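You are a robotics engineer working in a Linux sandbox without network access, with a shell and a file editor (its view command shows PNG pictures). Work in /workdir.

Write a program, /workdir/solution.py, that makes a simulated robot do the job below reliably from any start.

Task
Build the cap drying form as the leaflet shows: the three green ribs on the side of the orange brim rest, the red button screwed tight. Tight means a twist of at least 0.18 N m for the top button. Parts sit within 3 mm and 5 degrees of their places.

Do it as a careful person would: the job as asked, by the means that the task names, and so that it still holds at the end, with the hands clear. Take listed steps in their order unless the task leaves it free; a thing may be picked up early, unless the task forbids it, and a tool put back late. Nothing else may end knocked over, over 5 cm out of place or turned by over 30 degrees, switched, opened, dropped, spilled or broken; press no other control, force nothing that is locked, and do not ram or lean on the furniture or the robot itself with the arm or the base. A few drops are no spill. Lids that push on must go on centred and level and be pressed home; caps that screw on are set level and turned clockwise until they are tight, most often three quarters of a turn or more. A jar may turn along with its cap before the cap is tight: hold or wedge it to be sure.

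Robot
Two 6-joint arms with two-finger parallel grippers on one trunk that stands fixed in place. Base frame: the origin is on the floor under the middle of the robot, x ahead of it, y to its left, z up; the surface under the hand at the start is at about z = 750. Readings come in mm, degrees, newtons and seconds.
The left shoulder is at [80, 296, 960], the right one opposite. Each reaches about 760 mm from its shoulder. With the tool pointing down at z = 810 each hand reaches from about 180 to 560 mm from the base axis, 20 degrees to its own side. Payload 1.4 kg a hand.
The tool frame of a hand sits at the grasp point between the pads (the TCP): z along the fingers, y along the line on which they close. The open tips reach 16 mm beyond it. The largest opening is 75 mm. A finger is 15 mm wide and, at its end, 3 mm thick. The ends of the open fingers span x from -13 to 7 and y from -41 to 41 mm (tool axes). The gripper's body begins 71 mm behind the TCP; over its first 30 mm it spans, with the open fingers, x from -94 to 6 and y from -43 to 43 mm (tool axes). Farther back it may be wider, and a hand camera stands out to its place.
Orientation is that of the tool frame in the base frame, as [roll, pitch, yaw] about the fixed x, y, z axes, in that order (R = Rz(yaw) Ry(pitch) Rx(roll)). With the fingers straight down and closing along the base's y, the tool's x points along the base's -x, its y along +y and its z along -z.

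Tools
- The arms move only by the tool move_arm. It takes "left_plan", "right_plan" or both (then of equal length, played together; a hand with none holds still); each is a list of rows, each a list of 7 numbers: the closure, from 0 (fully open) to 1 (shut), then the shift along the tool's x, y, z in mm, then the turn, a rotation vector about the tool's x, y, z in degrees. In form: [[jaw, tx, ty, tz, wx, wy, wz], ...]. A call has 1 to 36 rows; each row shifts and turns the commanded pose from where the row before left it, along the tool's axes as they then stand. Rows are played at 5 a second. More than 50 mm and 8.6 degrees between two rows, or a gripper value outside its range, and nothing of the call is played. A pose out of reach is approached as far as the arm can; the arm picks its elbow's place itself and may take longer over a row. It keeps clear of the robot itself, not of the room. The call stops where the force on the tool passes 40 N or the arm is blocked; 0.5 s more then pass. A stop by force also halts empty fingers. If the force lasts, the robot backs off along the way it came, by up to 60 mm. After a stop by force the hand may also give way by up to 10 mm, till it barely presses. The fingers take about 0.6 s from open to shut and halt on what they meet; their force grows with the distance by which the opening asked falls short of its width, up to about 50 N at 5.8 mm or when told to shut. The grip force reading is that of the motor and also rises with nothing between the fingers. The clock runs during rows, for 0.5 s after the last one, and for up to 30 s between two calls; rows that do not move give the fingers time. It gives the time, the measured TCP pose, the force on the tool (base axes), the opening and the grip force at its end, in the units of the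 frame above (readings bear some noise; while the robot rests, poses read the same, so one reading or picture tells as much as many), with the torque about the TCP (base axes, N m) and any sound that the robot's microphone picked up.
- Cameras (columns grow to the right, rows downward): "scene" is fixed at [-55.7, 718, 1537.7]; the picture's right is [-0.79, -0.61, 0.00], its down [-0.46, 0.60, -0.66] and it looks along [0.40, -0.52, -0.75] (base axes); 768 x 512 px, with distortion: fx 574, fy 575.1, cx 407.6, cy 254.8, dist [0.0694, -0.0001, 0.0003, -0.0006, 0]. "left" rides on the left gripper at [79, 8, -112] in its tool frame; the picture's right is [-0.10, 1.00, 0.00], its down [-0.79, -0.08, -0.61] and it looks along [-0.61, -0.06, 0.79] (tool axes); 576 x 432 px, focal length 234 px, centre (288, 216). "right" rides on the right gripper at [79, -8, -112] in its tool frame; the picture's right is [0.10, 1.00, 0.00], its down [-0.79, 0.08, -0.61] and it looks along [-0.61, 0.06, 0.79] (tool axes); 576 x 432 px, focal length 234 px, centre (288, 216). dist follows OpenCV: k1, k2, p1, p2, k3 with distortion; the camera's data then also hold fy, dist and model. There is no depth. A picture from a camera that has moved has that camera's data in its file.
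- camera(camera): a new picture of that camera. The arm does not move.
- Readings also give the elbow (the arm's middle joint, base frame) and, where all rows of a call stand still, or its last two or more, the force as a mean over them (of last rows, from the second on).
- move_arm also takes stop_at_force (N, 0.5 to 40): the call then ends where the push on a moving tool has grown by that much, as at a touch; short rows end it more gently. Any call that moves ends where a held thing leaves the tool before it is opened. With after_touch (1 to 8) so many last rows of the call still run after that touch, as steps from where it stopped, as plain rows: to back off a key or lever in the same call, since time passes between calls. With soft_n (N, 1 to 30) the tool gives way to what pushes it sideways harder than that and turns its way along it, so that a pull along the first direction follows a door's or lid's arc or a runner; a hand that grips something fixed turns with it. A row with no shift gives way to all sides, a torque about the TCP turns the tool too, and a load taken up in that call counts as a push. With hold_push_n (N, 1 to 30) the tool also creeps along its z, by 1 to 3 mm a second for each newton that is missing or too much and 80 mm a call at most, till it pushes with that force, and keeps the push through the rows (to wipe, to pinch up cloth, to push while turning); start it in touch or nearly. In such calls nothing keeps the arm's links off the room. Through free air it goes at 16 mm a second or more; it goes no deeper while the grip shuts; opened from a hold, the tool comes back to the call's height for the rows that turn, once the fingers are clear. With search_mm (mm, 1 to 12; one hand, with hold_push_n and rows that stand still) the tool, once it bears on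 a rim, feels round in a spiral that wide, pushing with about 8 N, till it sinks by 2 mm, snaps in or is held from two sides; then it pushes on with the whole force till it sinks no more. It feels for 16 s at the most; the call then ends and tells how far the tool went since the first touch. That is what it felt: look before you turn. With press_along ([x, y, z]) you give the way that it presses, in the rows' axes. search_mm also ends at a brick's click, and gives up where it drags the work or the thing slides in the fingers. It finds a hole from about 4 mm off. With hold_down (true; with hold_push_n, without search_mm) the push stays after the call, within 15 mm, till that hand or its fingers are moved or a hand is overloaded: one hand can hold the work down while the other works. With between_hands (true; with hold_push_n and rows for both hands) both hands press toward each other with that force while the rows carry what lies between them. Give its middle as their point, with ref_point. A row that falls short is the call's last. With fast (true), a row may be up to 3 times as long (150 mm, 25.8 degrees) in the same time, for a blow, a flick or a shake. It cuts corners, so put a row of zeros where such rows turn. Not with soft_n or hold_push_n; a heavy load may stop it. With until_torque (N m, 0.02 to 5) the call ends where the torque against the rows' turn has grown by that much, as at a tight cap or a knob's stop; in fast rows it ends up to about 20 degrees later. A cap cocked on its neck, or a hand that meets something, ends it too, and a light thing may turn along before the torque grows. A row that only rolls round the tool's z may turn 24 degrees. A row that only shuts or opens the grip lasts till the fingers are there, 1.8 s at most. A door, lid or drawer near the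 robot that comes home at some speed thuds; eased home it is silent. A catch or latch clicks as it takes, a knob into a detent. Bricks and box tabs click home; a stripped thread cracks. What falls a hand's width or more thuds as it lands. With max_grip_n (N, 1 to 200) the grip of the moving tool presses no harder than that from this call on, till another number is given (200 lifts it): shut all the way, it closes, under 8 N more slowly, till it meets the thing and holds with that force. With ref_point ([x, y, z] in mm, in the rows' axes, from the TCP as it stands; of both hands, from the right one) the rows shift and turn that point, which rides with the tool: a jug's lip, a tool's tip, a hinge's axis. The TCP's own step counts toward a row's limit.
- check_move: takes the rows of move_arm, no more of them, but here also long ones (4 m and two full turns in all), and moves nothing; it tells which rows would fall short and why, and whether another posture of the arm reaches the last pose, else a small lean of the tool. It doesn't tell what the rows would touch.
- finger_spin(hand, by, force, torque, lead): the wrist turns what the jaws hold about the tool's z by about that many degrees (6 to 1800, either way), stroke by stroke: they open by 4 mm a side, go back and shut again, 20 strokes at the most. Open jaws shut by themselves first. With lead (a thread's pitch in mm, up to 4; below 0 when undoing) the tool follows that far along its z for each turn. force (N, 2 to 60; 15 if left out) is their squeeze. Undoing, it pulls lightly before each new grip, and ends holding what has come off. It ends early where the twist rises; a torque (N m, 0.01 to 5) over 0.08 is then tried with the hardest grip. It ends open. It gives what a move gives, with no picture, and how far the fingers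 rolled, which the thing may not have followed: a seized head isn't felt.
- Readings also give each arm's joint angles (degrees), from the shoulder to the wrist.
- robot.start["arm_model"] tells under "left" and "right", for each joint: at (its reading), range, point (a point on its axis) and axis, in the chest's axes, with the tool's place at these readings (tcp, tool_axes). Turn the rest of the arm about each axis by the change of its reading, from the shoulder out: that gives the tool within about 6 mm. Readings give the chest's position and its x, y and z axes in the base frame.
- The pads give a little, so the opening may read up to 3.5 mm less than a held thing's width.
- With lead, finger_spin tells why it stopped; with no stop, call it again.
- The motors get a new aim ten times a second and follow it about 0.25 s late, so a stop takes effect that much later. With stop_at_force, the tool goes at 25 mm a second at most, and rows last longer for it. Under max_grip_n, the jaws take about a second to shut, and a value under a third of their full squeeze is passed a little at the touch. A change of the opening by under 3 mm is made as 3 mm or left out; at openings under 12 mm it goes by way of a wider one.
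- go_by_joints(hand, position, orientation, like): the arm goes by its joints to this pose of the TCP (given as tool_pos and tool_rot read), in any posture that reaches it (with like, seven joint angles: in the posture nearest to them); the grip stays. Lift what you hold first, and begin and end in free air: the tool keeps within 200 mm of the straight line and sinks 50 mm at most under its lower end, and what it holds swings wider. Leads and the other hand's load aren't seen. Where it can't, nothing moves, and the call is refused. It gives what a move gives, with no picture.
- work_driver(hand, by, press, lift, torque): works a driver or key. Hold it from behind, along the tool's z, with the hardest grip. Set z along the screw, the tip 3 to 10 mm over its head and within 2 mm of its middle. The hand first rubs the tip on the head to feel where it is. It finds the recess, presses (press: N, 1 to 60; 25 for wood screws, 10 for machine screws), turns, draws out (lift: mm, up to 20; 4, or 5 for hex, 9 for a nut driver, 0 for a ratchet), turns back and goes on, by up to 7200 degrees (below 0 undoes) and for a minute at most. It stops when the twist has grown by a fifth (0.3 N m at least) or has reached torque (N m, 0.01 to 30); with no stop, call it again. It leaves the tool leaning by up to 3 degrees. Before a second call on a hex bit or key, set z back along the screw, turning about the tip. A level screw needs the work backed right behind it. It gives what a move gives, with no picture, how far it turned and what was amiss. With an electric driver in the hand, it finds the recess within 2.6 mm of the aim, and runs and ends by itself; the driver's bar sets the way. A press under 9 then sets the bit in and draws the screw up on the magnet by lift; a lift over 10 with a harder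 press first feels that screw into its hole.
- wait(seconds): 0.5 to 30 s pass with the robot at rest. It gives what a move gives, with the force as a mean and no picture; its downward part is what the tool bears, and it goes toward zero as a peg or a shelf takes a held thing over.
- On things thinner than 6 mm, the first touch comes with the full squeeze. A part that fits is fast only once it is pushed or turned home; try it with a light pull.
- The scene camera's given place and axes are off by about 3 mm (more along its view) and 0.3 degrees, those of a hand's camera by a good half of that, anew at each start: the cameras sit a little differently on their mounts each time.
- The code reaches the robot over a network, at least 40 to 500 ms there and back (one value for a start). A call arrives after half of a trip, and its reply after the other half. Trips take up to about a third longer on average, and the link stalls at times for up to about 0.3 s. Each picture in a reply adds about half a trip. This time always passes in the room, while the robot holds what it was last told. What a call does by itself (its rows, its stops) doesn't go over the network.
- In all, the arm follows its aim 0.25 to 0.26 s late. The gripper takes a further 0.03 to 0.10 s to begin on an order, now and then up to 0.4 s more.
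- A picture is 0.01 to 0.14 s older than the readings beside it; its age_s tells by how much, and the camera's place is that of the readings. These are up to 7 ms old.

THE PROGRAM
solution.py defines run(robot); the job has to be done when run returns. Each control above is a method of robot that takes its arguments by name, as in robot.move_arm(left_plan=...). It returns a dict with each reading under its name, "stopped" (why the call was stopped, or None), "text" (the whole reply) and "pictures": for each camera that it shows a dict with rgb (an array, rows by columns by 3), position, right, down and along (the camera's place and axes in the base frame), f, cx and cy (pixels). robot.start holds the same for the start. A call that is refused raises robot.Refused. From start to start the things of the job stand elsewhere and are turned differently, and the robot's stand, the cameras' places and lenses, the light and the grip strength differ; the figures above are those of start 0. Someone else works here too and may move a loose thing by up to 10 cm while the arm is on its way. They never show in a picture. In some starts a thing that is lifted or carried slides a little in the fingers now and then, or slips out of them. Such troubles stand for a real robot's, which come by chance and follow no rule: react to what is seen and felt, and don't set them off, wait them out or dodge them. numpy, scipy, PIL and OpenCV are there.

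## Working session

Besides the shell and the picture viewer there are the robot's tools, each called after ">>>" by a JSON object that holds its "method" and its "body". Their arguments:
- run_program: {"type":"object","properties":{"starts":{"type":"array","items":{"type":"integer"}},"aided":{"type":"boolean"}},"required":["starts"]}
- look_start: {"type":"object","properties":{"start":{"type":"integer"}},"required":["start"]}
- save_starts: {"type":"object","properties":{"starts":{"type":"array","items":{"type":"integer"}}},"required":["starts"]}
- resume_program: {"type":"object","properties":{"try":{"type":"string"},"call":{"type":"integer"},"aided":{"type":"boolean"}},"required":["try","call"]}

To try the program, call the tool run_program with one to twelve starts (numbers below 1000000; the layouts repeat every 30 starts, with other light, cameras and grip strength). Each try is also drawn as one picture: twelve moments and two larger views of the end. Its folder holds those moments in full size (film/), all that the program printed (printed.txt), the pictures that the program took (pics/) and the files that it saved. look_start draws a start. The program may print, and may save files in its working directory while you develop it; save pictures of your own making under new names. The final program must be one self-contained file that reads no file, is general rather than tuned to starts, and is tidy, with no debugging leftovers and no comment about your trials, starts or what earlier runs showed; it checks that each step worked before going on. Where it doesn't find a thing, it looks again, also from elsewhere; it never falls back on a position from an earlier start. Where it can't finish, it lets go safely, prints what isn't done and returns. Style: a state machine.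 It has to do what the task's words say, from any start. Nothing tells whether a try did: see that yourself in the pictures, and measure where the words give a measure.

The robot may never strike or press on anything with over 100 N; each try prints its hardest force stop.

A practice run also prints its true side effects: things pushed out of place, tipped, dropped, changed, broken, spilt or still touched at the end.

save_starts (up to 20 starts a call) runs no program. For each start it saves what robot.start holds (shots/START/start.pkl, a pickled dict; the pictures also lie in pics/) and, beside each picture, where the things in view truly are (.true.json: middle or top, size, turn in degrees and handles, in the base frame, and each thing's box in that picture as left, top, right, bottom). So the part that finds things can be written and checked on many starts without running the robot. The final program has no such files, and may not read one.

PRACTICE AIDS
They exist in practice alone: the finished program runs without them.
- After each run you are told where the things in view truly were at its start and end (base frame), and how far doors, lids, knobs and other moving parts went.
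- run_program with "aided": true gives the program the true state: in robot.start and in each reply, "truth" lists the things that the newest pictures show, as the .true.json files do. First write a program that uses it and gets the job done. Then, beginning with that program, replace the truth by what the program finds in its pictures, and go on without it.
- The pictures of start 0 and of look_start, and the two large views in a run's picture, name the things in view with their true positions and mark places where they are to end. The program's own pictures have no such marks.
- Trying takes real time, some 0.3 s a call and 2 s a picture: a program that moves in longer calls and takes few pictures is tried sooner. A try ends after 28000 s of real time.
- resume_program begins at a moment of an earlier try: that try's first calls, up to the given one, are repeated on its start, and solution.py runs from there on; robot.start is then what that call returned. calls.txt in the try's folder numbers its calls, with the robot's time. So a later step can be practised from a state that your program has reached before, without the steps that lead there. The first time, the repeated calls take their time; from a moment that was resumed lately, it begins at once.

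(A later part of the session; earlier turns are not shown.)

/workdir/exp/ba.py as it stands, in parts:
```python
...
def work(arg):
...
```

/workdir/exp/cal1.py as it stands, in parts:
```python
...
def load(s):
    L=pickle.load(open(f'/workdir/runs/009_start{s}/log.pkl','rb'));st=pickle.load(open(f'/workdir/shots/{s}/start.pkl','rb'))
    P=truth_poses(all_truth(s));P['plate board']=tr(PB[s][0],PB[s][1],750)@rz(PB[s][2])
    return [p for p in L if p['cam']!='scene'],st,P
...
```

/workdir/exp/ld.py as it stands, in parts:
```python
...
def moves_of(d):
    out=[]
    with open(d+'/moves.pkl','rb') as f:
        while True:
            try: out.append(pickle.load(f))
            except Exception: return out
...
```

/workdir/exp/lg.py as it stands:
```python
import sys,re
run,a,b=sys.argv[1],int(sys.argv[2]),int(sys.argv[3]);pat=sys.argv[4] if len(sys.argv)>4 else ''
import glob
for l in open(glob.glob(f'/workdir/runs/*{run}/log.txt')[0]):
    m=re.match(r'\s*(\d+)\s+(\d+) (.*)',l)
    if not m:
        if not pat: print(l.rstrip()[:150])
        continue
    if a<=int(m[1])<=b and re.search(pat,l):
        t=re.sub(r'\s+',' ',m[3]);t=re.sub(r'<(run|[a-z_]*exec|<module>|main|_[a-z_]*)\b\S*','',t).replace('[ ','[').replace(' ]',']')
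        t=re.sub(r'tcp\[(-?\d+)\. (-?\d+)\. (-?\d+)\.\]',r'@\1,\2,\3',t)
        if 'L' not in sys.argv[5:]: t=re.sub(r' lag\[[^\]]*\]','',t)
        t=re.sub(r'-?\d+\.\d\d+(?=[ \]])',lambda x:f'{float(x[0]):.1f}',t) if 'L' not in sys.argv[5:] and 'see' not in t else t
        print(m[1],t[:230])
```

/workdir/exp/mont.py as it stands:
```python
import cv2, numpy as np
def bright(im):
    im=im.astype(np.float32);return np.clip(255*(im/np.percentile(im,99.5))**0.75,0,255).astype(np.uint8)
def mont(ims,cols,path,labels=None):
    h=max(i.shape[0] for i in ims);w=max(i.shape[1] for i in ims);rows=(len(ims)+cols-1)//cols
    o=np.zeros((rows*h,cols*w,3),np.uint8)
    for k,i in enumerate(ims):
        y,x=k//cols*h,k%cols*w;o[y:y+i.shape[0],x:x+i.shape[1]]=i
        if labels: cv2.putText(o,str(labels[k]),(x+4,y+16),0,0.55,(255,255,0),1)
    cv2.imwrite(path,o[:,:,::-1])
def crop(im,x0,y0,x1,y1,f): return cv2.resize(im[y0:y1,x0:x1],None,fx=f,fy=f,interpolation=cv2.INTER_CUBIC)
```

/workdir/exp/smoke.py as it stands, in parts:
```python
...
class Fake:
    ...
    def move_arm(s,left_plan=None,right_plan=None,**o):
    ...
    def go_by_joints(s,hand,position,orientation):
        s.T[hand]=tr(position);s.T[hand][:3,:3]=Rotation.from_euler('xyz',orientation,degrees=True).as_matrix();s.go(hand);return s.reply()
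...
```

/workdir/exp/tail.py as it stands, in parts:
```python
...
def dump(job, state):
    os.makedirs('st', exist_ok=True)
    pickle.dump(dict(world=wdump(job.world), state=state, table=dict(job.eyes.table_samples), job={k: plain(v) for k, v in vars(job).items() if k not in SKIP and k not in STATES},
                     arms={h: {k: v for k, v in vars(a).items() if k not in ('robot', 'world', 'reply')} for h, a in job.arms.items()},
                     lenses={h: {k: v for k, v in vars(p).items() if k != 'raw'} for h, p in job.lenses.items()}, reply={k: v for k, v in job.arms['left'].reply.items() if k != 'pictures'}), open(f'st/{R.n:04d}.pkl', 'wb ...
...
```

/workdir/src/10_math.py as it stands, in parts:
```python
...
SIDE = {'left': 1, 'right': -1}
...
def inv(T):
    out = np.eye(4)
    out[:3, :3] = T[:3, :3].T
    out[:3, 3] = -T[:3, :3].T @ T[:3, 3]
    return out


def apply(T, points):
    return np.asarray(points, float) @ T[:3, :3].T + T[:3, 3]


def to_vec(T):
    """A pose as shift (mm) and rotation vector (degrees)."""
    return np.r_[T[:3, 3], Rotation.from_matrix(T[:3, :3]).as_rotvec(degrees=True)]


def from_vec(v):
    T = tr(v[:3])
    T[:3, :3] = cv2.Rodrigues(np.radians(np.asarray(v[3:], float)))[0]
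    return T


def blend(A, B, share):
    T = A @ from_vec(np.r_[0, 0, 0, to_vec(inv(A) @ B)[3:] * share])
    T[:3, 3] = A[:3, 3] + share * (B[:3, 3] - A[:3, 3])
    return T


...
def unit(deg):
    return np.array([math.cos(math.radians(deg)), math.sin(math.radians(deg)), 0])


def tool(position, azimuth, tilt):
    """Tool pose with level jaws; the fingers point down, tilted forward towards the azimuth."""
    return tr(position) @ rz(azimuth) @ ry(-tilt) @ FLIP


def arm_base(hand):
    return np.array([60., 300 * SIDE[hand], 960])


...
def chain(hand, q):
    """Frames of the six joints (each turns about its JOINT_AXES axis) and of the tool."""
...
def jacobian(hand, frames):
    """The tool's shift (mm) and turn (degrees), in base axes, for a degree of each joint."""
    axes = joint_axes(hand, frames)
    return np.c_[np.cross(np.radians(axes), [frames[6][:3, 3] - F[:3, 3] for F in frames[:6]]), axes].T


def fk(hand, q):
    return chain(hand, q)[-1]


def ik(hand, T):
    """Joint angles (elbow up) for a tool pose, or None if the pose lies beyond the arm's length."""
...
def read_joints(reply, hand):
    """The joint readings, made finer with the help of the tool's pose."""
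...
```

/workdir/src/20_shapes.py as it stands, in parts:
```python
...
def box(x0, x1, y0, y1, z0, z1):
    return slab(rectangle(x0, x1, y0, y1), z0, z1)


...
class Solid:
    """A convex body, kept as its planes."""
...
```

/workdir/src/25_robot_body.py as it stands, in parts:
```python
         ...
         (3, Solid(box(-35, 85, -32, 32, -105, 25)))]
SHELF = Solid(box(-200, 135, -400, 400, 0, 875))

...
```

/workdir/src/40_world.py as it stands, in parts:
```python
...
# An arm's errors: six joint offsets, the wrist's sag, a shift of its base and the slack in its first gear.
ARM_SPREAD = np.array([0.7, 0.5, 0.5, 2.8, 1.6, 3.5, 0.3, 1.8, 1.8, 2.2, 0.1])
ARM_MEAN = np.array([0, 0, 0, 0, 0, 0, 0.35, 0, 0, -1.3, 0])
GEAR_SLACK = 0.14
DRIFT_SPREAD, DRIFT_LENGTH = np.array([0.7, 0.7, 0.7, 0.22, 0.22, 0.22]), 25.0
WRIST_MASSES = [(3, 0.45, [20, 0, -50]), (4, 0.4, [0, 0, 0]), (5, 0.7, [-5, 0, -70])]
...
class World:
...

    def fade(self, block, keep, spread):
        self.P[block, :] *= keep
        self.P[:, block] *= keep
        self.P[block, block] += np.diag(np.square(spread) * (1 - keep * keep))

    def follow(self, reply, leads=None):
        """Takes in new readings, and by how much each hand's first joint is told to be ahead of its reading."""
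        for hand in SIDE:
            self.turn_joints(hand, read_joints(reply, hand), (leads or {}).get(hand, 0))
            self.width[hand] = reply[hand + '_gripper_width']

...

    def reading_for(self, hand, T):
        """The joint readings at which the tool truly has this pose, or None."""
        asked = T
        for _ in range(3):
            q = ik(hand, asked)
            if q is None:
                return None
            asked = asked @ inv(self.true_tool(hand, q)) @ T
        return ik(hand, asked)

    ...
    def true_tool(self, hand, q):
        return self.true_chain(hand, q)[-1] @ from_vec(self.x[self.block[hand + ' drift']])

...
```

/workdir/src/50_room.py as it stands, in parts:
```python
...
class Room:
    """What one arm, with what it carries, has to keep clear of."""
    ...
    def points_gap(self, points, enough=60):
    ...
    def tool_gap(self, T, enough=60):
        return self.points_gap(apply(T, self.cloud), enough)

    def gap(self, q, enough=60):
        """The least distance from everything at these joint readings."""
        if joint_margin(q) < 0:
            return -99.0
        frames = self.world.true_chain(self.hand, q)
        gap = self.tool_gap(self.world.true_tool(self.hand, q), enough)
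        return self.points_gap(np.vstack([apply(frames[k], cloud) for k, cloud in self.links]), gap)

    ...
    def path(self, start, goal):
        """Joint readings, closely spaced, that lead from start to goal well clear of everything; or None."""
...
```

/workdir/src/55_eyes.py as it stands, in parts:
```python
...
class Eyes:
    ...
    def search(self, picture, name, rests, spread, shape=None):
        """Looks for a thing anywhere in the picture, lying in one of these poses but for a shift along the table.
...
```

```bash
cd /workdir && export OMP_NUM_THREADS=1 OPENBLAS_NUM_THREADS=1 && cat > exp/j4.py <<'EOF'
exec(open('/workdir/exp/ld.py').read())
import re
o=pickle.load(open('runs/014_start0/chk.pkl','rb'))
B=[];OK=[]
for az,sw,tilt,z,t in o:
    m=re.search(r'\(row (\d+): ([^;(]*)',t)
    first=int(m[1]) if m else 29
    for row in range(2,min(first+1,29)):
        r=390-10*(row-2); q=ik('left',tool(arm_base('left')*[1,1,0]+r*unit(az)+[0,0,z],az+sw,tilt))
        if q is None: continue
        if row<first: OK.append(q)
        elif 'body' in m[2] or 'meet' in m[2]:
            F=chain('left',q); B.append(q)
            print(az,sw,tilt,z,'r',r,'q',q.round(0),'w3',(F[3][:3,3]-arm_base('left')).round(0),'w4',(F[4][:3,3]-arm_base('left')).round(0),'tcp',F[6][:3,3].round(0),m[2][:30] if 'body' not in m[2] else '')
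pickle.dump((B,OK),open('/tmp/selfc.pkl','wb'))
EOF
python3 exp/j4.py | sed -E 's/ +/ /g; s/\. / /g' | head -70
```

```text
0 0 0 800 r 150 q [ -0 0 150 29 90 0.] w3 [194 0 80.] w4 [194 0 6.] tcp [210 300 800.] 
0 0 0 880 r 150 q [ -0 -13 139 54 90 0.] w3 [194 0 160.] w4 [194 0 86.] tcp [210 300 880.] 
0 0 20 800 r 170 q [ -0 -17 163 13 90 0.] w3 [129 0 81.] w4 [154 0 11.] tcp [230 300 800.] 
0 0 20 880 r 200 q [ -0 -22 145 37 90 0.] w3 [159 0 161.] w4 [184 0 91.] tcp [260 300 880.] 
0 0 20 960 r 140 q [ -0 -40 135 65 90 0.] w3 [ 99 0 241.] w4 [124 0 171.] tcp [200 300 960.] 
0 0 40 800 r 250 q [ -0 -7 167 -20 90 0.] w3 [129 0 52.] w4 [177 0 -4.] tcp [310 300 800.] 
0 0 40 880 r 210 q [ -0 -41 160 21 90 0.] w3 [ 89 0 132.] w4 [137 0 76.] tcp [270 300 880.] 
0 0 40 960 r 210 q [ -0 -44 143 41 90 0.] w3 [ 89 0 212.] w4 [137 0 156.] tcp [270 300 960.] 
0 0 54 880 r 200 q [ -0 -66 172 20 90 0.] w3 [31 0 97.] w4 [91 0 53.] tcp [260 300 880.] 
0 0 54 960 r 220 q [ -0 -56 153 29 90 0.] w3 [ 51 0 177.] w4 [111 0 133.] tcp [280 300 960.] 
0 0 65 960 r 220 q [ -0 -69 162 22 90 0.] w3 [ 21 0 141.] w4 [ 88 0 110.] tcp [280 300 960.] 
0 0 65 1040 r 190 q [ -0 -69 143 42 90 0.] w3 [ -9 0 221.] w4 [ 58 0 190.] tcp [ 250 300 1040.] 
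-45 0 0 800 r 210 q [ 45 12 137 31 90 0.] w3 [ 180 -180 80.] w4 [ 180 -180 6.] tcp [208 152 800.] 
-45 0 0 880 r 150 q [ 45 -13 139 54 90 0.] w3 [ 137 -137 160.] w4 [ 137 -137 86.] tcp [166 194 880.] 
-45 0 20 800 r 230 q [ 45 -1 151 10 90 0.] w3 [ 134 -134 81.] w4 [ 152 -152 11.] tcp [223 137 800.] 
-45 0 20 880 r 200 q [ 45 -22 145 37 90 0.] w3 [ 113 -113 161.] w4 [ 130 -130 91.] tcp [201 159 880.] 
-45 0 20 960 r 140 q [ 45 -40 135 65 90 0.] w3 [ 70 -70 241.] w4 [ 88 -88 171.] tcp [159 201 960.] 
-45 0 40 800 r 300 q [ 45 5 156 -20 90 -0.] w3 [ 127 -127 52.] w4 [ 160 -160 -4.] tcp [272 88 800.] 
-45 0 40 880 r 210 q [ 45 -41 160 21 90 -0.] w3 [ 63 -63 132.] w4 [ 97 -97 76.] tcp [208 152 880.] 
-45 0 40 960 r 210 q [ 45 -44 143 41 90 -0.] w3 [ 63 -63 212.] w4 [ 97 -97 156.] tcp [208 152 960.] 
-45 0 54 800 r 300 q [ 45 10 169 -52 90 -0.] w3 [ 93 -93 17.] w4 [ 135 -135 -27.] tcp [272 88 800.] 
-45 0 54 880 r 210 q [ 45 -60 172 14 90 -0.] w3 [ 29 -29 97.] w4 [ 72 -72 53.] tcp [208 152 880.] 
-45 0 54 960 r 220 q [ 45 -56 153 29 90 -0.] w3 [ 36 -36 177.] w4 [ 79 -79 133.] tcp [216 144 960.] 
-45 0 65 880 r 300 q [ 45 -19 171 -37 90 -0.] w3 [ 71 -71 61.] w4 [ 119 -119 30.] tcp [272 88 880.] 
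-45 0 65 960 r 220 q [ 45 -69 162 22 90 -0.] w3 [ 15 -15 141.] w4 [ 62 -62 110.] tcp [216 144 960.] 
-45 0 65 1040 r 190 q [ 45 -69 143 42 90 -0.] w3 [ -6 6 221.] w4 [ 41 -41 190.] tcp [ 194 166 1040.] 
-70 0 0 800 r 390 q [70 45 84 51 90 0.] w3 [ 148 -408 80.] w4 [ 148 -408 6.] tcp [193 -66 800.] 
-70 0 0 880 r 150 q [ 70 -13 139 54 90 0.] w3 [ 66 -182 160.] w4 [ 66 -182 86.] tcp [111 159 880.] 
-70 0 20 800 r 390 q [ 70 29 112 20 90 -0.] w3 [ 119 -328 81.] w4 [ 128 -352 11.] tcp [193 -66 800.] 
-70 0 20 880 r 200 q [ 70 -22 145 37 90 -0.] w3 [ 54 -150 161.] w4 [ 63 -173 91.] tcp [128 112 880.] 
-70 0 20 960 r 140 q [ 70 -40 135 65 90 -0.] w3 [ 34 -93 241.] w4 [ 43 -117 171.] tcp [108 168 960.] 
-70 0 40 800 r 390 q [ 70 20 135 -15 90 0.] w3 [ 92 -253 52.] w4 [ 108 -298 -4.] tcp [193 -66 800.] 
-70 0 40 880 r 210 q [ 70 -41 160 21 90 0.] w3 [ 31 -84 132.] w4 [ 47 -129 76.] tcp [132 103 880.] 
-70 0 40 960 r 210 q [ 70 -44 143 41 90 0.] w3 [ 31 -84 212.] w4 [ 47 -129 156.] tcp [132 103 960.] 
-70 0 54 800 r 390 q [ 70 21 148 -43 90 0.] w3 [ 76 -208 17.] w4 [ 96 -264 -27.] tcp [193 -66 800.] 
-70 0 54 880 r 250 q [ 70 -39 168 -3 90 -0.] w3 [ 28 -77 97.] w4 [ 48 -133 53.] tcp [146 65 880.] 
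-70 0 54 960 r 220 q [ 70 -56 153 29 90 0.] w3 [ 18 -48 177.] w4 [ 38 -105 133.] tcp [135 93 960.] 
-70 0 65 800 r 390 q [ 70 29 155 -69 90 -0.] w3 [ 65 -179 -19.] w4 [ 88 -242 -50.] tcp [193 -66 800.] 
-70 0 65 880 r 390 q [ 70 4 153 -42 90 -0.] w3 [ 65 -179 61.] w4 [ 88 -242 30.] tcp [193 -66 880.] 
-70 0 65 960 r 220 q [ 70 -69 162 22 90 -0.] w3 [ 7 -20 141.] w4 [ 30 -83 110.] tcp [135 93 960.] 
-70 0 65 1040 r 190 q [ 70 -69 143 42 90 0.] w3 [ -3 9 221.] w4 [ 20 -54 190.] tcp [ 125 121 1040.] 
0 40 0 800 r 140 q [ -9 -4 154 30 90 31.] w3 [174 28 80.] w4 [174 28 6.] tcp [200 300 800.] 
0 40 20 800 r 160 q [ 4 -17 163 19 104 42.] w3 [129 -9 83.] w4 [148 -10 11.] tcp [220 300 800.] 
0 40 40 800 r 230 q [ 15 -5 162 -2 122 48.] w3 [143 -39 62.] w4 [174 -47 -4.] tcp [290 300 800.] 
0 40 54 800 r 230 q [ 25 -1 169 -17 137 52.] w3 [114 -54 38.] w4 [147 -70 -27.] tcp [290 300 800.] 
0 40 54 880 r 160 q [ 42 -40 161 48 143 77.] w3 [ 67 -61 126.] w4 [ 77 -70 53.] tcp [220 300 880.] 
0 40 65 800 r 210 q [ 38 6 174 -24 152 63.] w3 [ 85 -66 18.] w4 [109 -85 -50.] tcp [270 300 800.] 
0 40 65 880 r 230 q [ 33 -24 164 9 150 55.] w3 [ 97 -64 93.] w4 [129 -85 30.] tcp [290 300 880.] 
-45 -40 0 800 r 230 q [ 51 14 134 32 90 -34.] w3 [ 166 -206 80.] w4 [ 166 -206 6.] tcp [223 137 800.] 
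-45 -40 20 800 r 230 q [ 42 1 149 15 77 -41.] w3 [ 147 -134 83.] w4 [ 161 -147 11.] tcp [223 137 800.] 
-45 -40 40 800 r 230 q [ 30 -5 162 -2 58 -48.] w3 [129 -74 62.] w4 [156 -90 -4.] tcp [223 137 800.] 
-45 -40 54 800 r 230 q [ 20 -1 169 -17 43 -52.] w3 [119 -42 38.] w4 [153 -54 -27.] tcp [223 137 800.] 
-45 -40 65 800 r 230 q [ 12 10 172 -34 30 -55.] w3 [113 -23 13.] w4 [151 -31 -50.] tcp [223 137 800.] 
-45 -40 65 880 r 160 q [ -10 -26 162 55 26 -102.] w3 [116 21 103.] w4 [102 18 30.] tcp [173 187 880.] 
-45 40 0 800 r 160 q [ 37 1 150 30 90 32.] w3 [ 157 -117 80.] w4 [ 157 -117 6.] tcp [173 187 800.] 
-45 40 20 800 r 190 q [ 48 -9 157 16 104 41.] w3 [ 106 -119 83.] w4 [ 119 -133 11.] tcp [194 166 800.] 
-45 40 40 800 r 360 q [ 54 19 134 -1 119 41.] w3 [ 161 -219 60.] w4 [ 182 -248 -4.] tcp [315 45 800.] 
-45 40 54 800 r 370 q [ 59 21 141 -21 131 39.] w3 [ 129 -212 31.] w4 [ 153 -252 -27.] tcp [322 38 800.] 
-45 40 54 880 r 200 q [ 76 -34 161 29 140 59.] w3 [ 26 -102 121.] w4 [ 33 -132 53.] tcp [201 159 880.] 
-45 40 65 800 r 340 q [ 65 24 153 -44 141 36.] w3 [ 85 -180 0.] w4 [ 109 -229 -50.] tcp [300 60 800.] 
-45 40 65 880 r 360 q [ 63 5 145 -19 140 34.] w3 [ 98 -194 79.] w4 [ 123 -243 30.] tcp [315 45 880.] 
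40 0 0 800 r 160 q [-40 2 148 30 90 0.] w3 [156 131 80.] w4 [156 131 6.] tcp [183 403 800.] 
40 0 0 880 r 150 q [-40 -13 139 54 90 0.] w3 [149 125 160.] w4 [149 125 86.] tcp [175 396 880.] 
40 0 20 800 r 190 q [-40 -11 160 11 90 -0.] w3 [114 96 81.] w4 [134 112 11.] tcp [206 422 800.] 
40 0 20 880 r 200 q [-40 -22 145 37 90 -0.] w3 [122 102 161.] w4 [141 119 91.] tcp [213 429 880.] 
40 0 20 960 r 140 q [-40 -40 135 65 90 -0.] w3 [ 76 64 241.] w4 [ 95 80 171.] tcp [167 390 960.] 
40 0 40 800 r 300 q [-40 5 156 -20 90 0.] w3 [137 115 52.] w4 [174 146 -4.] tcp [290 493 800.] 
40 0 40 880 r 210 q [-40 -41 160 21 90 -0.] w3 [ 68 57 132.] w4 [105 88 76.] tcp [221 435 880.] 
40 0 40 960 r 210 q [-40 -44 143 41 90 -0.] w3 [ 68 57 212.] w4 [105 88 156.] tcp [221 435 960.] 
40 0 54 800 r 300 q [-40 10 169 -52 90 0.] w3 [101 84 17.] w4 [147 123 -27.] tcp [290 493 800.] 
```

```bash
cd /workdir && export OMP_NUM_THREADS=1 OPENBLAS_NUM_THREADS=1 && cat > exp/j5.py <<'EOF'
exec(open('/workdir/exp/ld.py').read())
for d in sorted(glob.glob('runs/012_*')):
    M=[m for m in moves_of(d) if m['who'].startswith('place_foot')]
    for m in M[:1]:
        h=m['hand'];P=lambda q:fk(h,q)
        tl=lambda q:math.degrees(math.acos(-P(q)[2,2]))
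        print(d[-8:],h,'from',P(m['q0'])[:3,3].round(0),f"t{tl(m['q0']):.0f}",'aim',P(m['aims'][-1])[:3,3].round(0),'got',P(m['q'])[:3,3].round(0),f"t{tl(m['q']):.0f}",'F',m['F'],len(m['aims']))
EOF
python3 exp/j5.py; for s in 5 12; do python3 exp/lg.py 012_start$s 25 52 'foot|withdraw' | tail -12; done
```

```text
2_start0 left from [431. 264. 924.] t37 aim [378. 271. 921.] got [376. 263. 926.] t36 F [0.0, -4.3, 5.7] 17
_start12 left from [370. 253. 918.] t35 aim [375. 269. 916.] got [343. 266. 920.] t29 F [-10.1, -3.2, 16.2] 13
2_start5 left from [529. 275. 922.] t36 aim [380. 290. 915.] got [420. 275. 961.] t47 F [-1.4, -4.1, 12.0] 27
2_start7 left from [480.  71. 914.] t46 aim [334.  62. 908.] got [334.  77. 915.] t44 F [-3.7, 9.7, 12.0] 26
2_start8 left from [430. 216. 921.] t35 aim [370. 214. 920.] got [364. 220. 921.] t33 F [2.2, 3.4, 5.1] 18
30 see l track<sight foot:0.76/1.1/220 
31 l slide<place_foot n5 @513,267,938 F[1.3 -0.4 0.7] w55.1 
32 see l track<sight foot:0.79/1.1/227 
33 l slide<place_foot n5 @526,276,920 F[-3.1 0.8 -0.7] w55.1 
34 see l place_foot foot:0.79/1.9/208 
36 l jaws<place_foot n2 @529,276,921 F[-2.9 -1.6 -0.2] w12.5 
37 l place_foot n27 @419,276,960 F[-1.4 -4.1 12.] w11.9 
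38 l place_foot n1 @421,275,962 F[-3.5 -1.9 -1.] w11.9 
39 see l place_foot foot:0.80/2.0/130 
40 l jaws<place_foot n2 @421,275,963 F[-1.1 -0.6 0.2] w44.9 
41 l slide<withdraw n6 @399,277,1011 F[0.1 -0.9 -1.6] w44.9 
42 see l place_foot foot:0.77/1.3/113 
27 l slide<place_foot n5 @359,254,939 F[-0.5 0.8 0.5] w55.1 
28 see l track<sight foot:0.81/1.1/222 
29 l slide<place_foot n5 @373,254,919 F[0.5 0.7 0.8] w55.1 
30 see l place_foot foot:0.82/0.4/205 
32 l jaws<place_foot n2 @370,254,916 F[0. -0.6 2.4] w12.0 
33 l place_foot n13 @344,267,918 F[-10.1 -3.2 16.2] w12.0 
34 l place_foot n1 @337,268,917 F[0.5 -2. 3.3] w12.0 
35 see l place_foot foot:0.84/2.6/152 
36 l jaws<place_foot n2 @341,266,918 F[0.6 -0.9 0.] w45.0 
37 l slide<withdraw n6 @302,273,957 F[-1. 0.6 -0.8] w45.0 
38 see l place_foot foot:0.75/3.6/222 
52 see l carry foot:0.68/1.4/62 sleeve:0.96/0.6/46 rel[1.27 0.15 231.5 -0.99 -0.19 0.45] doubt 1.40
```

```bash
cd /workdir && export OMP_NUM_THREADS=1 OPENBLAS_NUM_THREADS=1 && cat > exp/j6.py <<'EOF'
exec(open('/workdir/exp/ld.py').read())
X=[];Y=[]
for d in sorted(glob.glob('runs/01[12]_*')):
    if not os.path.exists(d+'/moves.pkl'): continue
    for m in moves_of(d):
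        lag=m['q']-m['aims'][-1]
        if np.abs(lag).max()<1.9 or m['stop']: continue
        h=m['hand'];J=jacobian(h,chain(h,m['q'])); J=np.vstack([np.degrees(J[:3])/1000,J[3:]])
        tau=J.T@np.r_[m['F'],m['M']]; X.append(lag);Y.append(tau)
        if np.abs(lag).max()>2.6: print(d[-7:],m['n'],m['who'][:14],lag.round(1),tau.round(2))
X=np.array(X);Y=np.array(Y)
for j in range(6):
    print(j+1,len(X),np.degrees(np.polyfit(X[:,j],Y[:,j],1)[0]).round(1),np.corrcoef(X[:,j],Y[:,j])[0,1].round(2))
EOF
python3 exp/j6.py | sed -E 's/ +/ /g' | tail -32
```

```text
_start0 107 slide<insert [ 0.2 -0.5 -1.3 2.8 0.7 0.3] [-0.03 -1.67 -1.25 0.15 0.03 -0.03]
_start0 169 travel<carry [-0.2 0.9 -0.4 2.8 -0.6 -0.3] [-0.13 0.05 -0.19 -0.13 0.07 -0.05]
_start0 173 slide<hover [ 0.4 0.7 -0.4 3. -0. 0.4] [ 0.31 0.22 -0.3 -0.35 -0.18 0.08]
_start0 176 nudge<hover [ 0.5 -0.4 -0.1 2.7 0.2 -0.1] [-0.01 0.4 0.55 0.22 -0.02 0. ]
_start0 179 slide<hover [ 0.4 -0.3 -0.2 2.8 0.4 0.5] [ 0.2 0.51 0.81 0.4 -0.1 0.06]
_start0 188 slide<insert [ 0.4 -0.3 -0.2 2.7 0.5 0.3] [-0.27 0.48 0.39 0.06 0.13 0.03]
_start0 189 slide<lower [-0. -0.6 -0.1 2.7 -0.4 -0.3] [ 0.21 0.17 0.46 0.32 -0.13 0. ]
_start0 193 slide<lower [ 0.8 -1. -0.1 2.8 1.2 -0. ] [ 0.18 -0.24 -0.04 0.1 -0.09 0.05]
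start12 33 place_foot [ 0.7 -2.3 -1.4 10.2 -0.7 0.6] [ 1.02 -3.73 -2.12 1.17 -0.03 0.04]
_start5 37 place_foot [ 1. -1.8 -3.4 -6.5 -2.2 0.2] [ 1.38 -4.03 -4.33 -1.47 -0.43 0.06]
_start7 43 place_foot [-0.9 -2. -1.2 5.1 2. 0.6] [-1.66 -3.39 -1.35 0.46 0.45 0.02]
_start7 187 slide<hover [-0.2 1. -0.2 2.7 -0.8 -0.6] [ 0.05 0.65 0.81 0.33 -0.01 -0.01]
_start8 33 place_foot [-0.3 -0.1 -1.2 3.5 0.9 1. ] [-1.16 -1.13 -1.64 -0.33 0.1 0.11]
_start8 171 slide<hover [ 0.5 0.8 -0.1 2.7 0.7 0.5] [ 0.36 0.16 -0.09 -0.16 -0.19 0.04]
_start8 190 slide<lower [-0.2 -0.7 -0.5 3.3 -0.4 0.4] [-0.43 -1.23 -0.08 0.28 0.24 -0.06]
1 43 47.1 0.66
2 43 53.1 0.67
3 43 59.2 0.85
4 43 4.1 0.41
5 43 5.2 0.46
6 43 3.6 0.47
```

```bash
cd /workdir && cp -r src old/src_run012 && cat > src/60_arms.py <<'EOF'

# ---------------------------------------------------------------- moving the arms

STIFFNESS = np.array([80., 80, 80, 10, 10, 10])  # of the joints, N m a radian
PLAY = np.array([0.33, 0.6, 0.45, 0.55, 0.48, 0.36])  # how far friction holds a joint off its aim, degrees
TREMOR, DYING_TREMOR = 1.5, [1.5, 1.5, 1.5, 1.3, 1.1, 0.9, 0.7, 0.5, 0]
SIGNS = np.array(list(itertools.product((1, -1), repeat=6)))
MAX_OPENING = 75.0
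PARKED = {hand: ik(hand, tool([250, 430 * side, 1050], 30 * side, 30)) for hand, side in SIDE.items()}


class Trouble(Exception):
    """A step didn't work."""


class Arm:
    """One arm. Keeps track of its aim, and of how far weight holds each joint off that aim."""

    def __init__(self, robot, world, hand):
        self.robot, self.world, self.hand, self.reply = robot, world, hand, robot.start
        self.opening, self.bias = MAX_OPENING, np.zeros(6)
        self.resync()

    @property
    def joints(self):
        return self.world.joints[self.hand]

    @property
    def pose(self):
        return self.world.pose(self.hand)

    def resync(self):
        self.aim, self.commanded = self.joints, fk(self.hand, self.joints)

    def take_in(self, reply):
        self.reply = reply
        self.world.follow(reply, self.hand)

    def anchor(self):
        """Makes the present pose the arm's aim. For free air only."""
        T = fk(self.hand, self.joints)
        try:
            reply = self.robot.go_by_joints(hand=self.hand, position=T[:3, 3].tolist(), orientation=Rotation.from_matrix(
                T[:3, :3]).as_euler('xyz', degrees=True).tolist())
        except self.robot.Refused:
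            return
        self.resync()
        self.take_in(reply)

    def send(self, aims, **options):
        """Plays joint aims as rows. Returns why they were cut short, or None."""
        steps = [self.aim]
        for aim in aims:
            last = steps[-1]
            step = to_vec(inv(fk(self.hand, last)) @ fk(self.hand, aim))
            n = int(max(np.linalg.norm(step[:3]) / 46, np.linalg.norm(step[3:]) / 8)) + 1
            steps += [last + (aim - last) * k / n for k in range(1, n + 1)]
        for first in range(1, len(steps), 36):
            rows, commanded = [], self.commanded
            for aim in steps[first:first + 36]:
                step = to_vec(inv(commanded) @ fk(self.hand, aim))
                step = np.r_[step[:3].round(1), step[3:].round(2)]  # as finely as the robot takes them
                rows.append([1 - self.opening / MAX_OPENING] + step.tolist())
                commanded = commanded @ from_vec(step)
            try:
                reply = self.robot.move_arm(**{self.hand + '_plan': rows}, **options)
            except self.robot.Refused as refusal:
                raise Trouble(f'a move was refused: {refusal}')
            self.aim, self.commanded = aim, commanded
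            self.take_in(reply)
            if reply['stopped'] or 'out of reach' in reply['text']:
                self.resync()
                return reply['stopped'] or 'out of reach'
        return None

    def follow(self, aims):
        stop = self.send(aims)
        if stop:
            raise Trouble(f'the {self.hand} arm was stopped: {stop}')

    def guide(self, path, trust=0.7, shaking=True):
        """Follows these readings. A tremor, on the way or only at its end, keeps the joints from sticking.
        By the share trust, what they miss in the end is put down to weight."""
        shifts = jacobian(self.hand, chain(self.hand, path[-1]))[:3] @ (SIGNS * PLAY).T
        tremor = PLAY * SIGNS[np.linalg.norm(shifts, axis=0).argmin()]
        sizes = [TREMOR * shaking] * len(path) + DYING_TREMOR
        self.follow([q + self.bias + size * (-1) ** k * tremor
                     for k, (size, q) in enumerate(itertools.zip_longest(sizes, path, fillvalue=path[-1]))])
        self.bias = np.clip(self.bias + trust * (self.aim - self.joints - self.bias), -4, 4)

    def lead(self, q, force):
        """How far the joints' aims have to be ahead of the readings q for the tool to exert this force."""
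        return np.degrees(np.degrees(jacobian(self.hand, chain(self.hand, q))[:3].T) @ force / 1000 / STIFFNESS)

    def readings(self, poses):
        """The joint readings for these true poses of the tool."""
        path = [self.world.reading_for(self.hand, T) for T in poses]
        if min(map(joint_margin, path)) < 1:
            raise Trouble(f'a pose is beyond the reach of the {self.hand} arm')
        return path

    def line(self, goal, step, start=None):
        """Readings along the straight way to this true pose of the tool, from where it is aimed."""
        start = self.world.true_tool(self.hand, self.aim - self.bias) if start is None else start
        move = to_vec(inv(start) @ goal)
        n = int(max(np.linalg.norm(move[:3]), 3 * np.linalg.norm(move[3:])) / step) + 1
        return self.readings([blend(start, goal, k / n) for k in range(1, n + 1)])

    def slide(self, goal, step=5.0, trust=0.7):
        self.guide(self.line(goal, step), trust)

    def travel(self, goal, room=None):
        """Goes to these joint readings through free room, the more slowly the nearer it is to anything."""
        room = room or Room(self.world, self.hand)
        path = room.path(self.joints, goal)
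        if path is None:
            raise Trouble(f'no free way for the {self.hand} arm')
        rows, last = [], fk(self.hand, self.joints)
        for q, ahead in zip(path, path[1:]):
            step, pace = to_vec(inv(last) @ fk(self.hand, ahead)), np.clip(room.gap(q) / 60, 0.25, 1)
            if max(np.linalg.norm(step[:3]) / 38, np.linalg.norm(step[3:]) / 7) > pace:
                last = fk(self.hand, q)
                rows.append(q)
        self.guide(rows + [goal], 0.9, shaking=False)

    def travel_to(self, T, room=None):
        self.travel(self.readings([T])[0], room)

    def park(self):
        if np.abs(self.joints - PARKED[self.hand]).max() > 4:
            self.travel(PARKED[self.hand])

    def jaws(self, opening, **options):
        """Opens or shuts the jaws where the arm stands. Returns the opening then read."""
        self.opening = float(np.clip(opening, 0, MAX_OPENING))
        self.send([self.aim] * 2, **options)
        return self.world.width[self.hand]
EOF
python3 - <<'EOF'
import re
p='/workdir/src/40_world.py'; s=open(p).read()
a=s.index('    def follow(self, reply'); b=s.index('    def reading_for')
s=s[:a]+'''    def follow(self, reply, moved=None):
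        """Takes in new readings after a hand has moved."""
        for hand in SIDE:
            self.turn_joints(hand, read_joints(reply, hand), hand == moved)
            self.width[hand] = reply[hand + '_gripper_width']

    def turn_joints(self, hand, q, shaken=True):
        """The part of a hand's error that its model misses fades as it travels."""
        keep = math.exp(-np.linalg.norm(q - self.joints.get(hand, q)) / DRIFT_LENGTH)
        self.fade(self.block[hand + ' drift'], keep, DRIFT_SPREAD)
        if shaken:
            self.fade(slice(self.block[hand + ' arm'].stop - 1, self.block[hand + ' arm'].stop), 0.5, ARM_SPREAD[-1:])
        self.joints[hand] = q

'''+s[b:]
s=s.replace('''    def fade(self, block, keep, spread):
''','''    def fade(self, block, keep, spread):
        self.x[block] *= keep
''').replace("GEAR_SLACK = 0.14\n","").replace("1.8, 1.8, 2.2, 0.1])","1.8, 1.8, 2.2, 0.08])")
open(p,'w').write(s)
p='/workdir/src/50_room.py'; s=open(p).read()
s=s.replace('''        return self.points_gap(apply(T, self.cloud), enough)
''','''        points = apply(T, self.cloud)
        off = points - arm_base(self.hand)
        own_base = np.maximum(np.hypot(off[:, 0], off[:, 1]) - BASE_RADIUS, off[:, 2] - BASE_HEIGHT).min()
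        return self.points_gap(points, min(enough, own_base))
''')
open(p,'w').write(s)
p='/workdir/src/25_robot_body.py'; s=open(p).read()
s=s.replace("SHELF = Solid(box(-200, 135, -400, 400, 0, 875))","SHELF = Solid(box(-200, 150, -400, 400, 0, 875))\nBASE_RADIUS, BASE_HEIGHT = 68.0, 110.0")
open(p,'w').write(s)
EOF
cat exp/smoke.py exp/fake.py | head -120; cat exp/truth.py | head -50
```

```text
# kinematic dry run of solution.py (dev build) with ideal eyes
import sys,os,json,pickle,time
src=open('/workdir/solution.py').read()
exec(compile(src.replace("open('log.txt', 'w')","None").replace("open('moves.pkl', 'wb')","open('/dev/null','wb')"),'solution.py','exec'))
exec(open('/workdir/exp/dev.py').read())
def all_truth(s):
    out=[]
    for c in ('scene','left','right'):
        for t in json.load(open(f'/workdir/shots/{s}/pics/000_{c}.true.json'))['things']:
            if not any(u['name']==t['name'] and np.linalg.norm(np.subtract(u['centre'],t['centre']))<3 for u in out): out.append(t)
    return out
class Fake:
    class Refused(Exception): pass
    def __init__(s,k):
        s.start=pickle.load(open(f'/workdir/shots/{k}/start.pkl','rb'));s.q={h:read_joints(s.start,h) for h in SIDE};s.T={h:fk(h,s.q[h]) for h in SIDE};s.w={h:75. for h in SIDE};s.t=0;s.tw=0
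    def reply(s):
        r=dict(clock=s.t,stopped=None,text='')
        for h in SIDE:
            T=fk(h,s.q[h]);r.update({h+'_tool_pos':T[:3,3].tolist(),h+'_tool_rot':Rotation.from_matrix(T[:3,:3]).as_euler('xyz',degrees=True).tolist(),h+'_joint angles':np.insert(s.q[h],2,0).tolist(),h+'_force':[0.,0,0],h+'_torque':[0.,0,0],h+'_gripper_width':s.w[h],h+'_finger_force':0.})
        return r
    def go(s,h):
        a=ik(h,s.T[h]);assert joint_margin(a)>-.5,('reach',a);s.q[h]=np.clip(s.q[h],a-PLAY,a+PLAY)
    def move_arm(s,left_plan=None,right_plan=None,**o):
        for h,p in(('left',left_plan),('right',right_plan)):
            for row in p or []:
                assert np.linalg.norm(row[1:4])<=50 and np.linalg.norm(row[4:])<=8.6 and 0<=row[0]<=1,row
                s.T[h]=s.T[h]@from_vec(np.array(row[1:]));s.go(h);s.w[h]=75*(1-row[0]) if row[0]<1 else GRIP_WIDTH[kind(J.move.name) if J.move else 'foot']-.5;s.t+=.2
        s.t+=.8;r=s.reply()
        if 'until_torque' in o:
            s.tw+=1
            if s.tw>4: r['stopped']='torque'
        return r
    def go_by_joints(s,hand,position,orientation):
        s.T[hand]=tr(position);s.T[hand][:3,:3]=Rotation.from_euler('xyz',orientation,degrees=True).as_matrix();s.go(hand);return s.reply()
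    def camera(s,camera): s.t+=.4;return dict(pictures={camera:s.start['pictures'][camera]},text='')
    def wait(s,seconds): s.t+=seconds;return s.reply()
def ideal(s,pic,name,near=False):
    e,G=s.view(pic,name)
    if len(e.index)<MIN_EDGE_POINTS: return None
    t=s.twin();t.foresee(pic,[name]);return Fit(.9,0,len(e.index),s.x.copy(),s.P-t.P)
World.fit=ideal
def isearch(s,pic,name,rests,spread,shape=None):
    w=s.world;w.put(name,TP[name],np.array(spread)*.3,shape=shape);f=w.fit(pic,name)
    if f is None or f.count<20: w.forget(name);return None
    w.accept(f);return f
Eyes.search=isearch
def overlay(*a): pass
def one(k):
    global TP,LOG
    d=f'/tmp/smoke/{k}';os.makedirs(d,exist_ok=True);os.chdir(d);LOG=open('log.txt','w');TP=truth_poses(all_truth(k));print(k,end=': ');run(Fake(k));sys.stdout.flush()
def upd(s,pic,names):
    fits=_update(s,pic,names);log(f"see {pic.name[0]} {who()}",' '.join(f"{n}:{f.count}" if f else n+':-' for n,f in fits.items()),f"doubt {J.misfit(s.world):.2f}" if rel() else '');return fits
Eyes.update=upd
if __name__=='__main__':
    from multiprocessing import Pool
    with Pool(2,maxtasksperchild=1) as p: p.map(one,[int(a) for a in sys.argv[1:]] or range(30),1)
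import pickle,json,time,sys
exec(open('/workdir/solution.py').read())
class Fake:
    Refused=RuntimeError
    def __init__(s,k):
        s.start=pickle.load(open(f'/workdir/shots/{k}/start.pkl','rb'));s.start['truth']=json.load(open(f'/workdir/shots/{k}/pics/000_scene.true.json'))['things'];s.r=dict(s.start);s.rows=0
    def go_by_joints(s,**k): return s.r
    def camera(s,camera): return dict(pictures=s.start['pictures'])
    def move_arm(s,**k):
        for h in SIDE:
            T=read_pose(s.r,h)
            for row in k.get(h+'_plan',[]):
                assert np.linalg.norm(row[1:4])<50 and np.linalg.norm(row[4:])<8.6;T=T@from_vec(row[1:]);s.rows+=1
            s.r[h+'_tool_pos']=T[:3,3];s.r[h+'_tool_rot']=Rotation.from_matrix(T[:3,:3]).as_euler('xyz',degrees=True)
        s.r['stopped']=None;s.r['text']='';return s.r
import os;os.chdir('/tmp')
for k in map(int,sys.argv[1:]):
    f=Fake(k);t=time.time();run(f);print(k,f.rows,time.time()-t)
NAMES={'form foot':'foot','long sleeve':'sleeve','short collar':'collar','crown disc':'disc','top button':'button','band plate':'plate','brim rest':'brim','green rib':'green','yellow rib':'yellow','rib board':'rib board','plate board':'plate board'}
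def truth_poses(tt):
    out={};k=0
    for t in tt:
        n=NAMES.get(t['name'])
        if n is None or t['tilt']: continue
        T=tr(t['centre'][0],t['centre'][1],t['foot_top_z'][0])@rz(t['yaw'])
        if n in('green','yellow'): T=T@tr(-49.5,0,12);n=f'{n} {k}';k+=1
        if n=='brim': T=T@rz(-90)@tr(-62.5,0,0)
        out[n]=T
    if 'rib board' not in out and 'green 0' in out and k==8: out['rib board']=out['green 0']@tr(99.5,142.5,-21)
    return out
```

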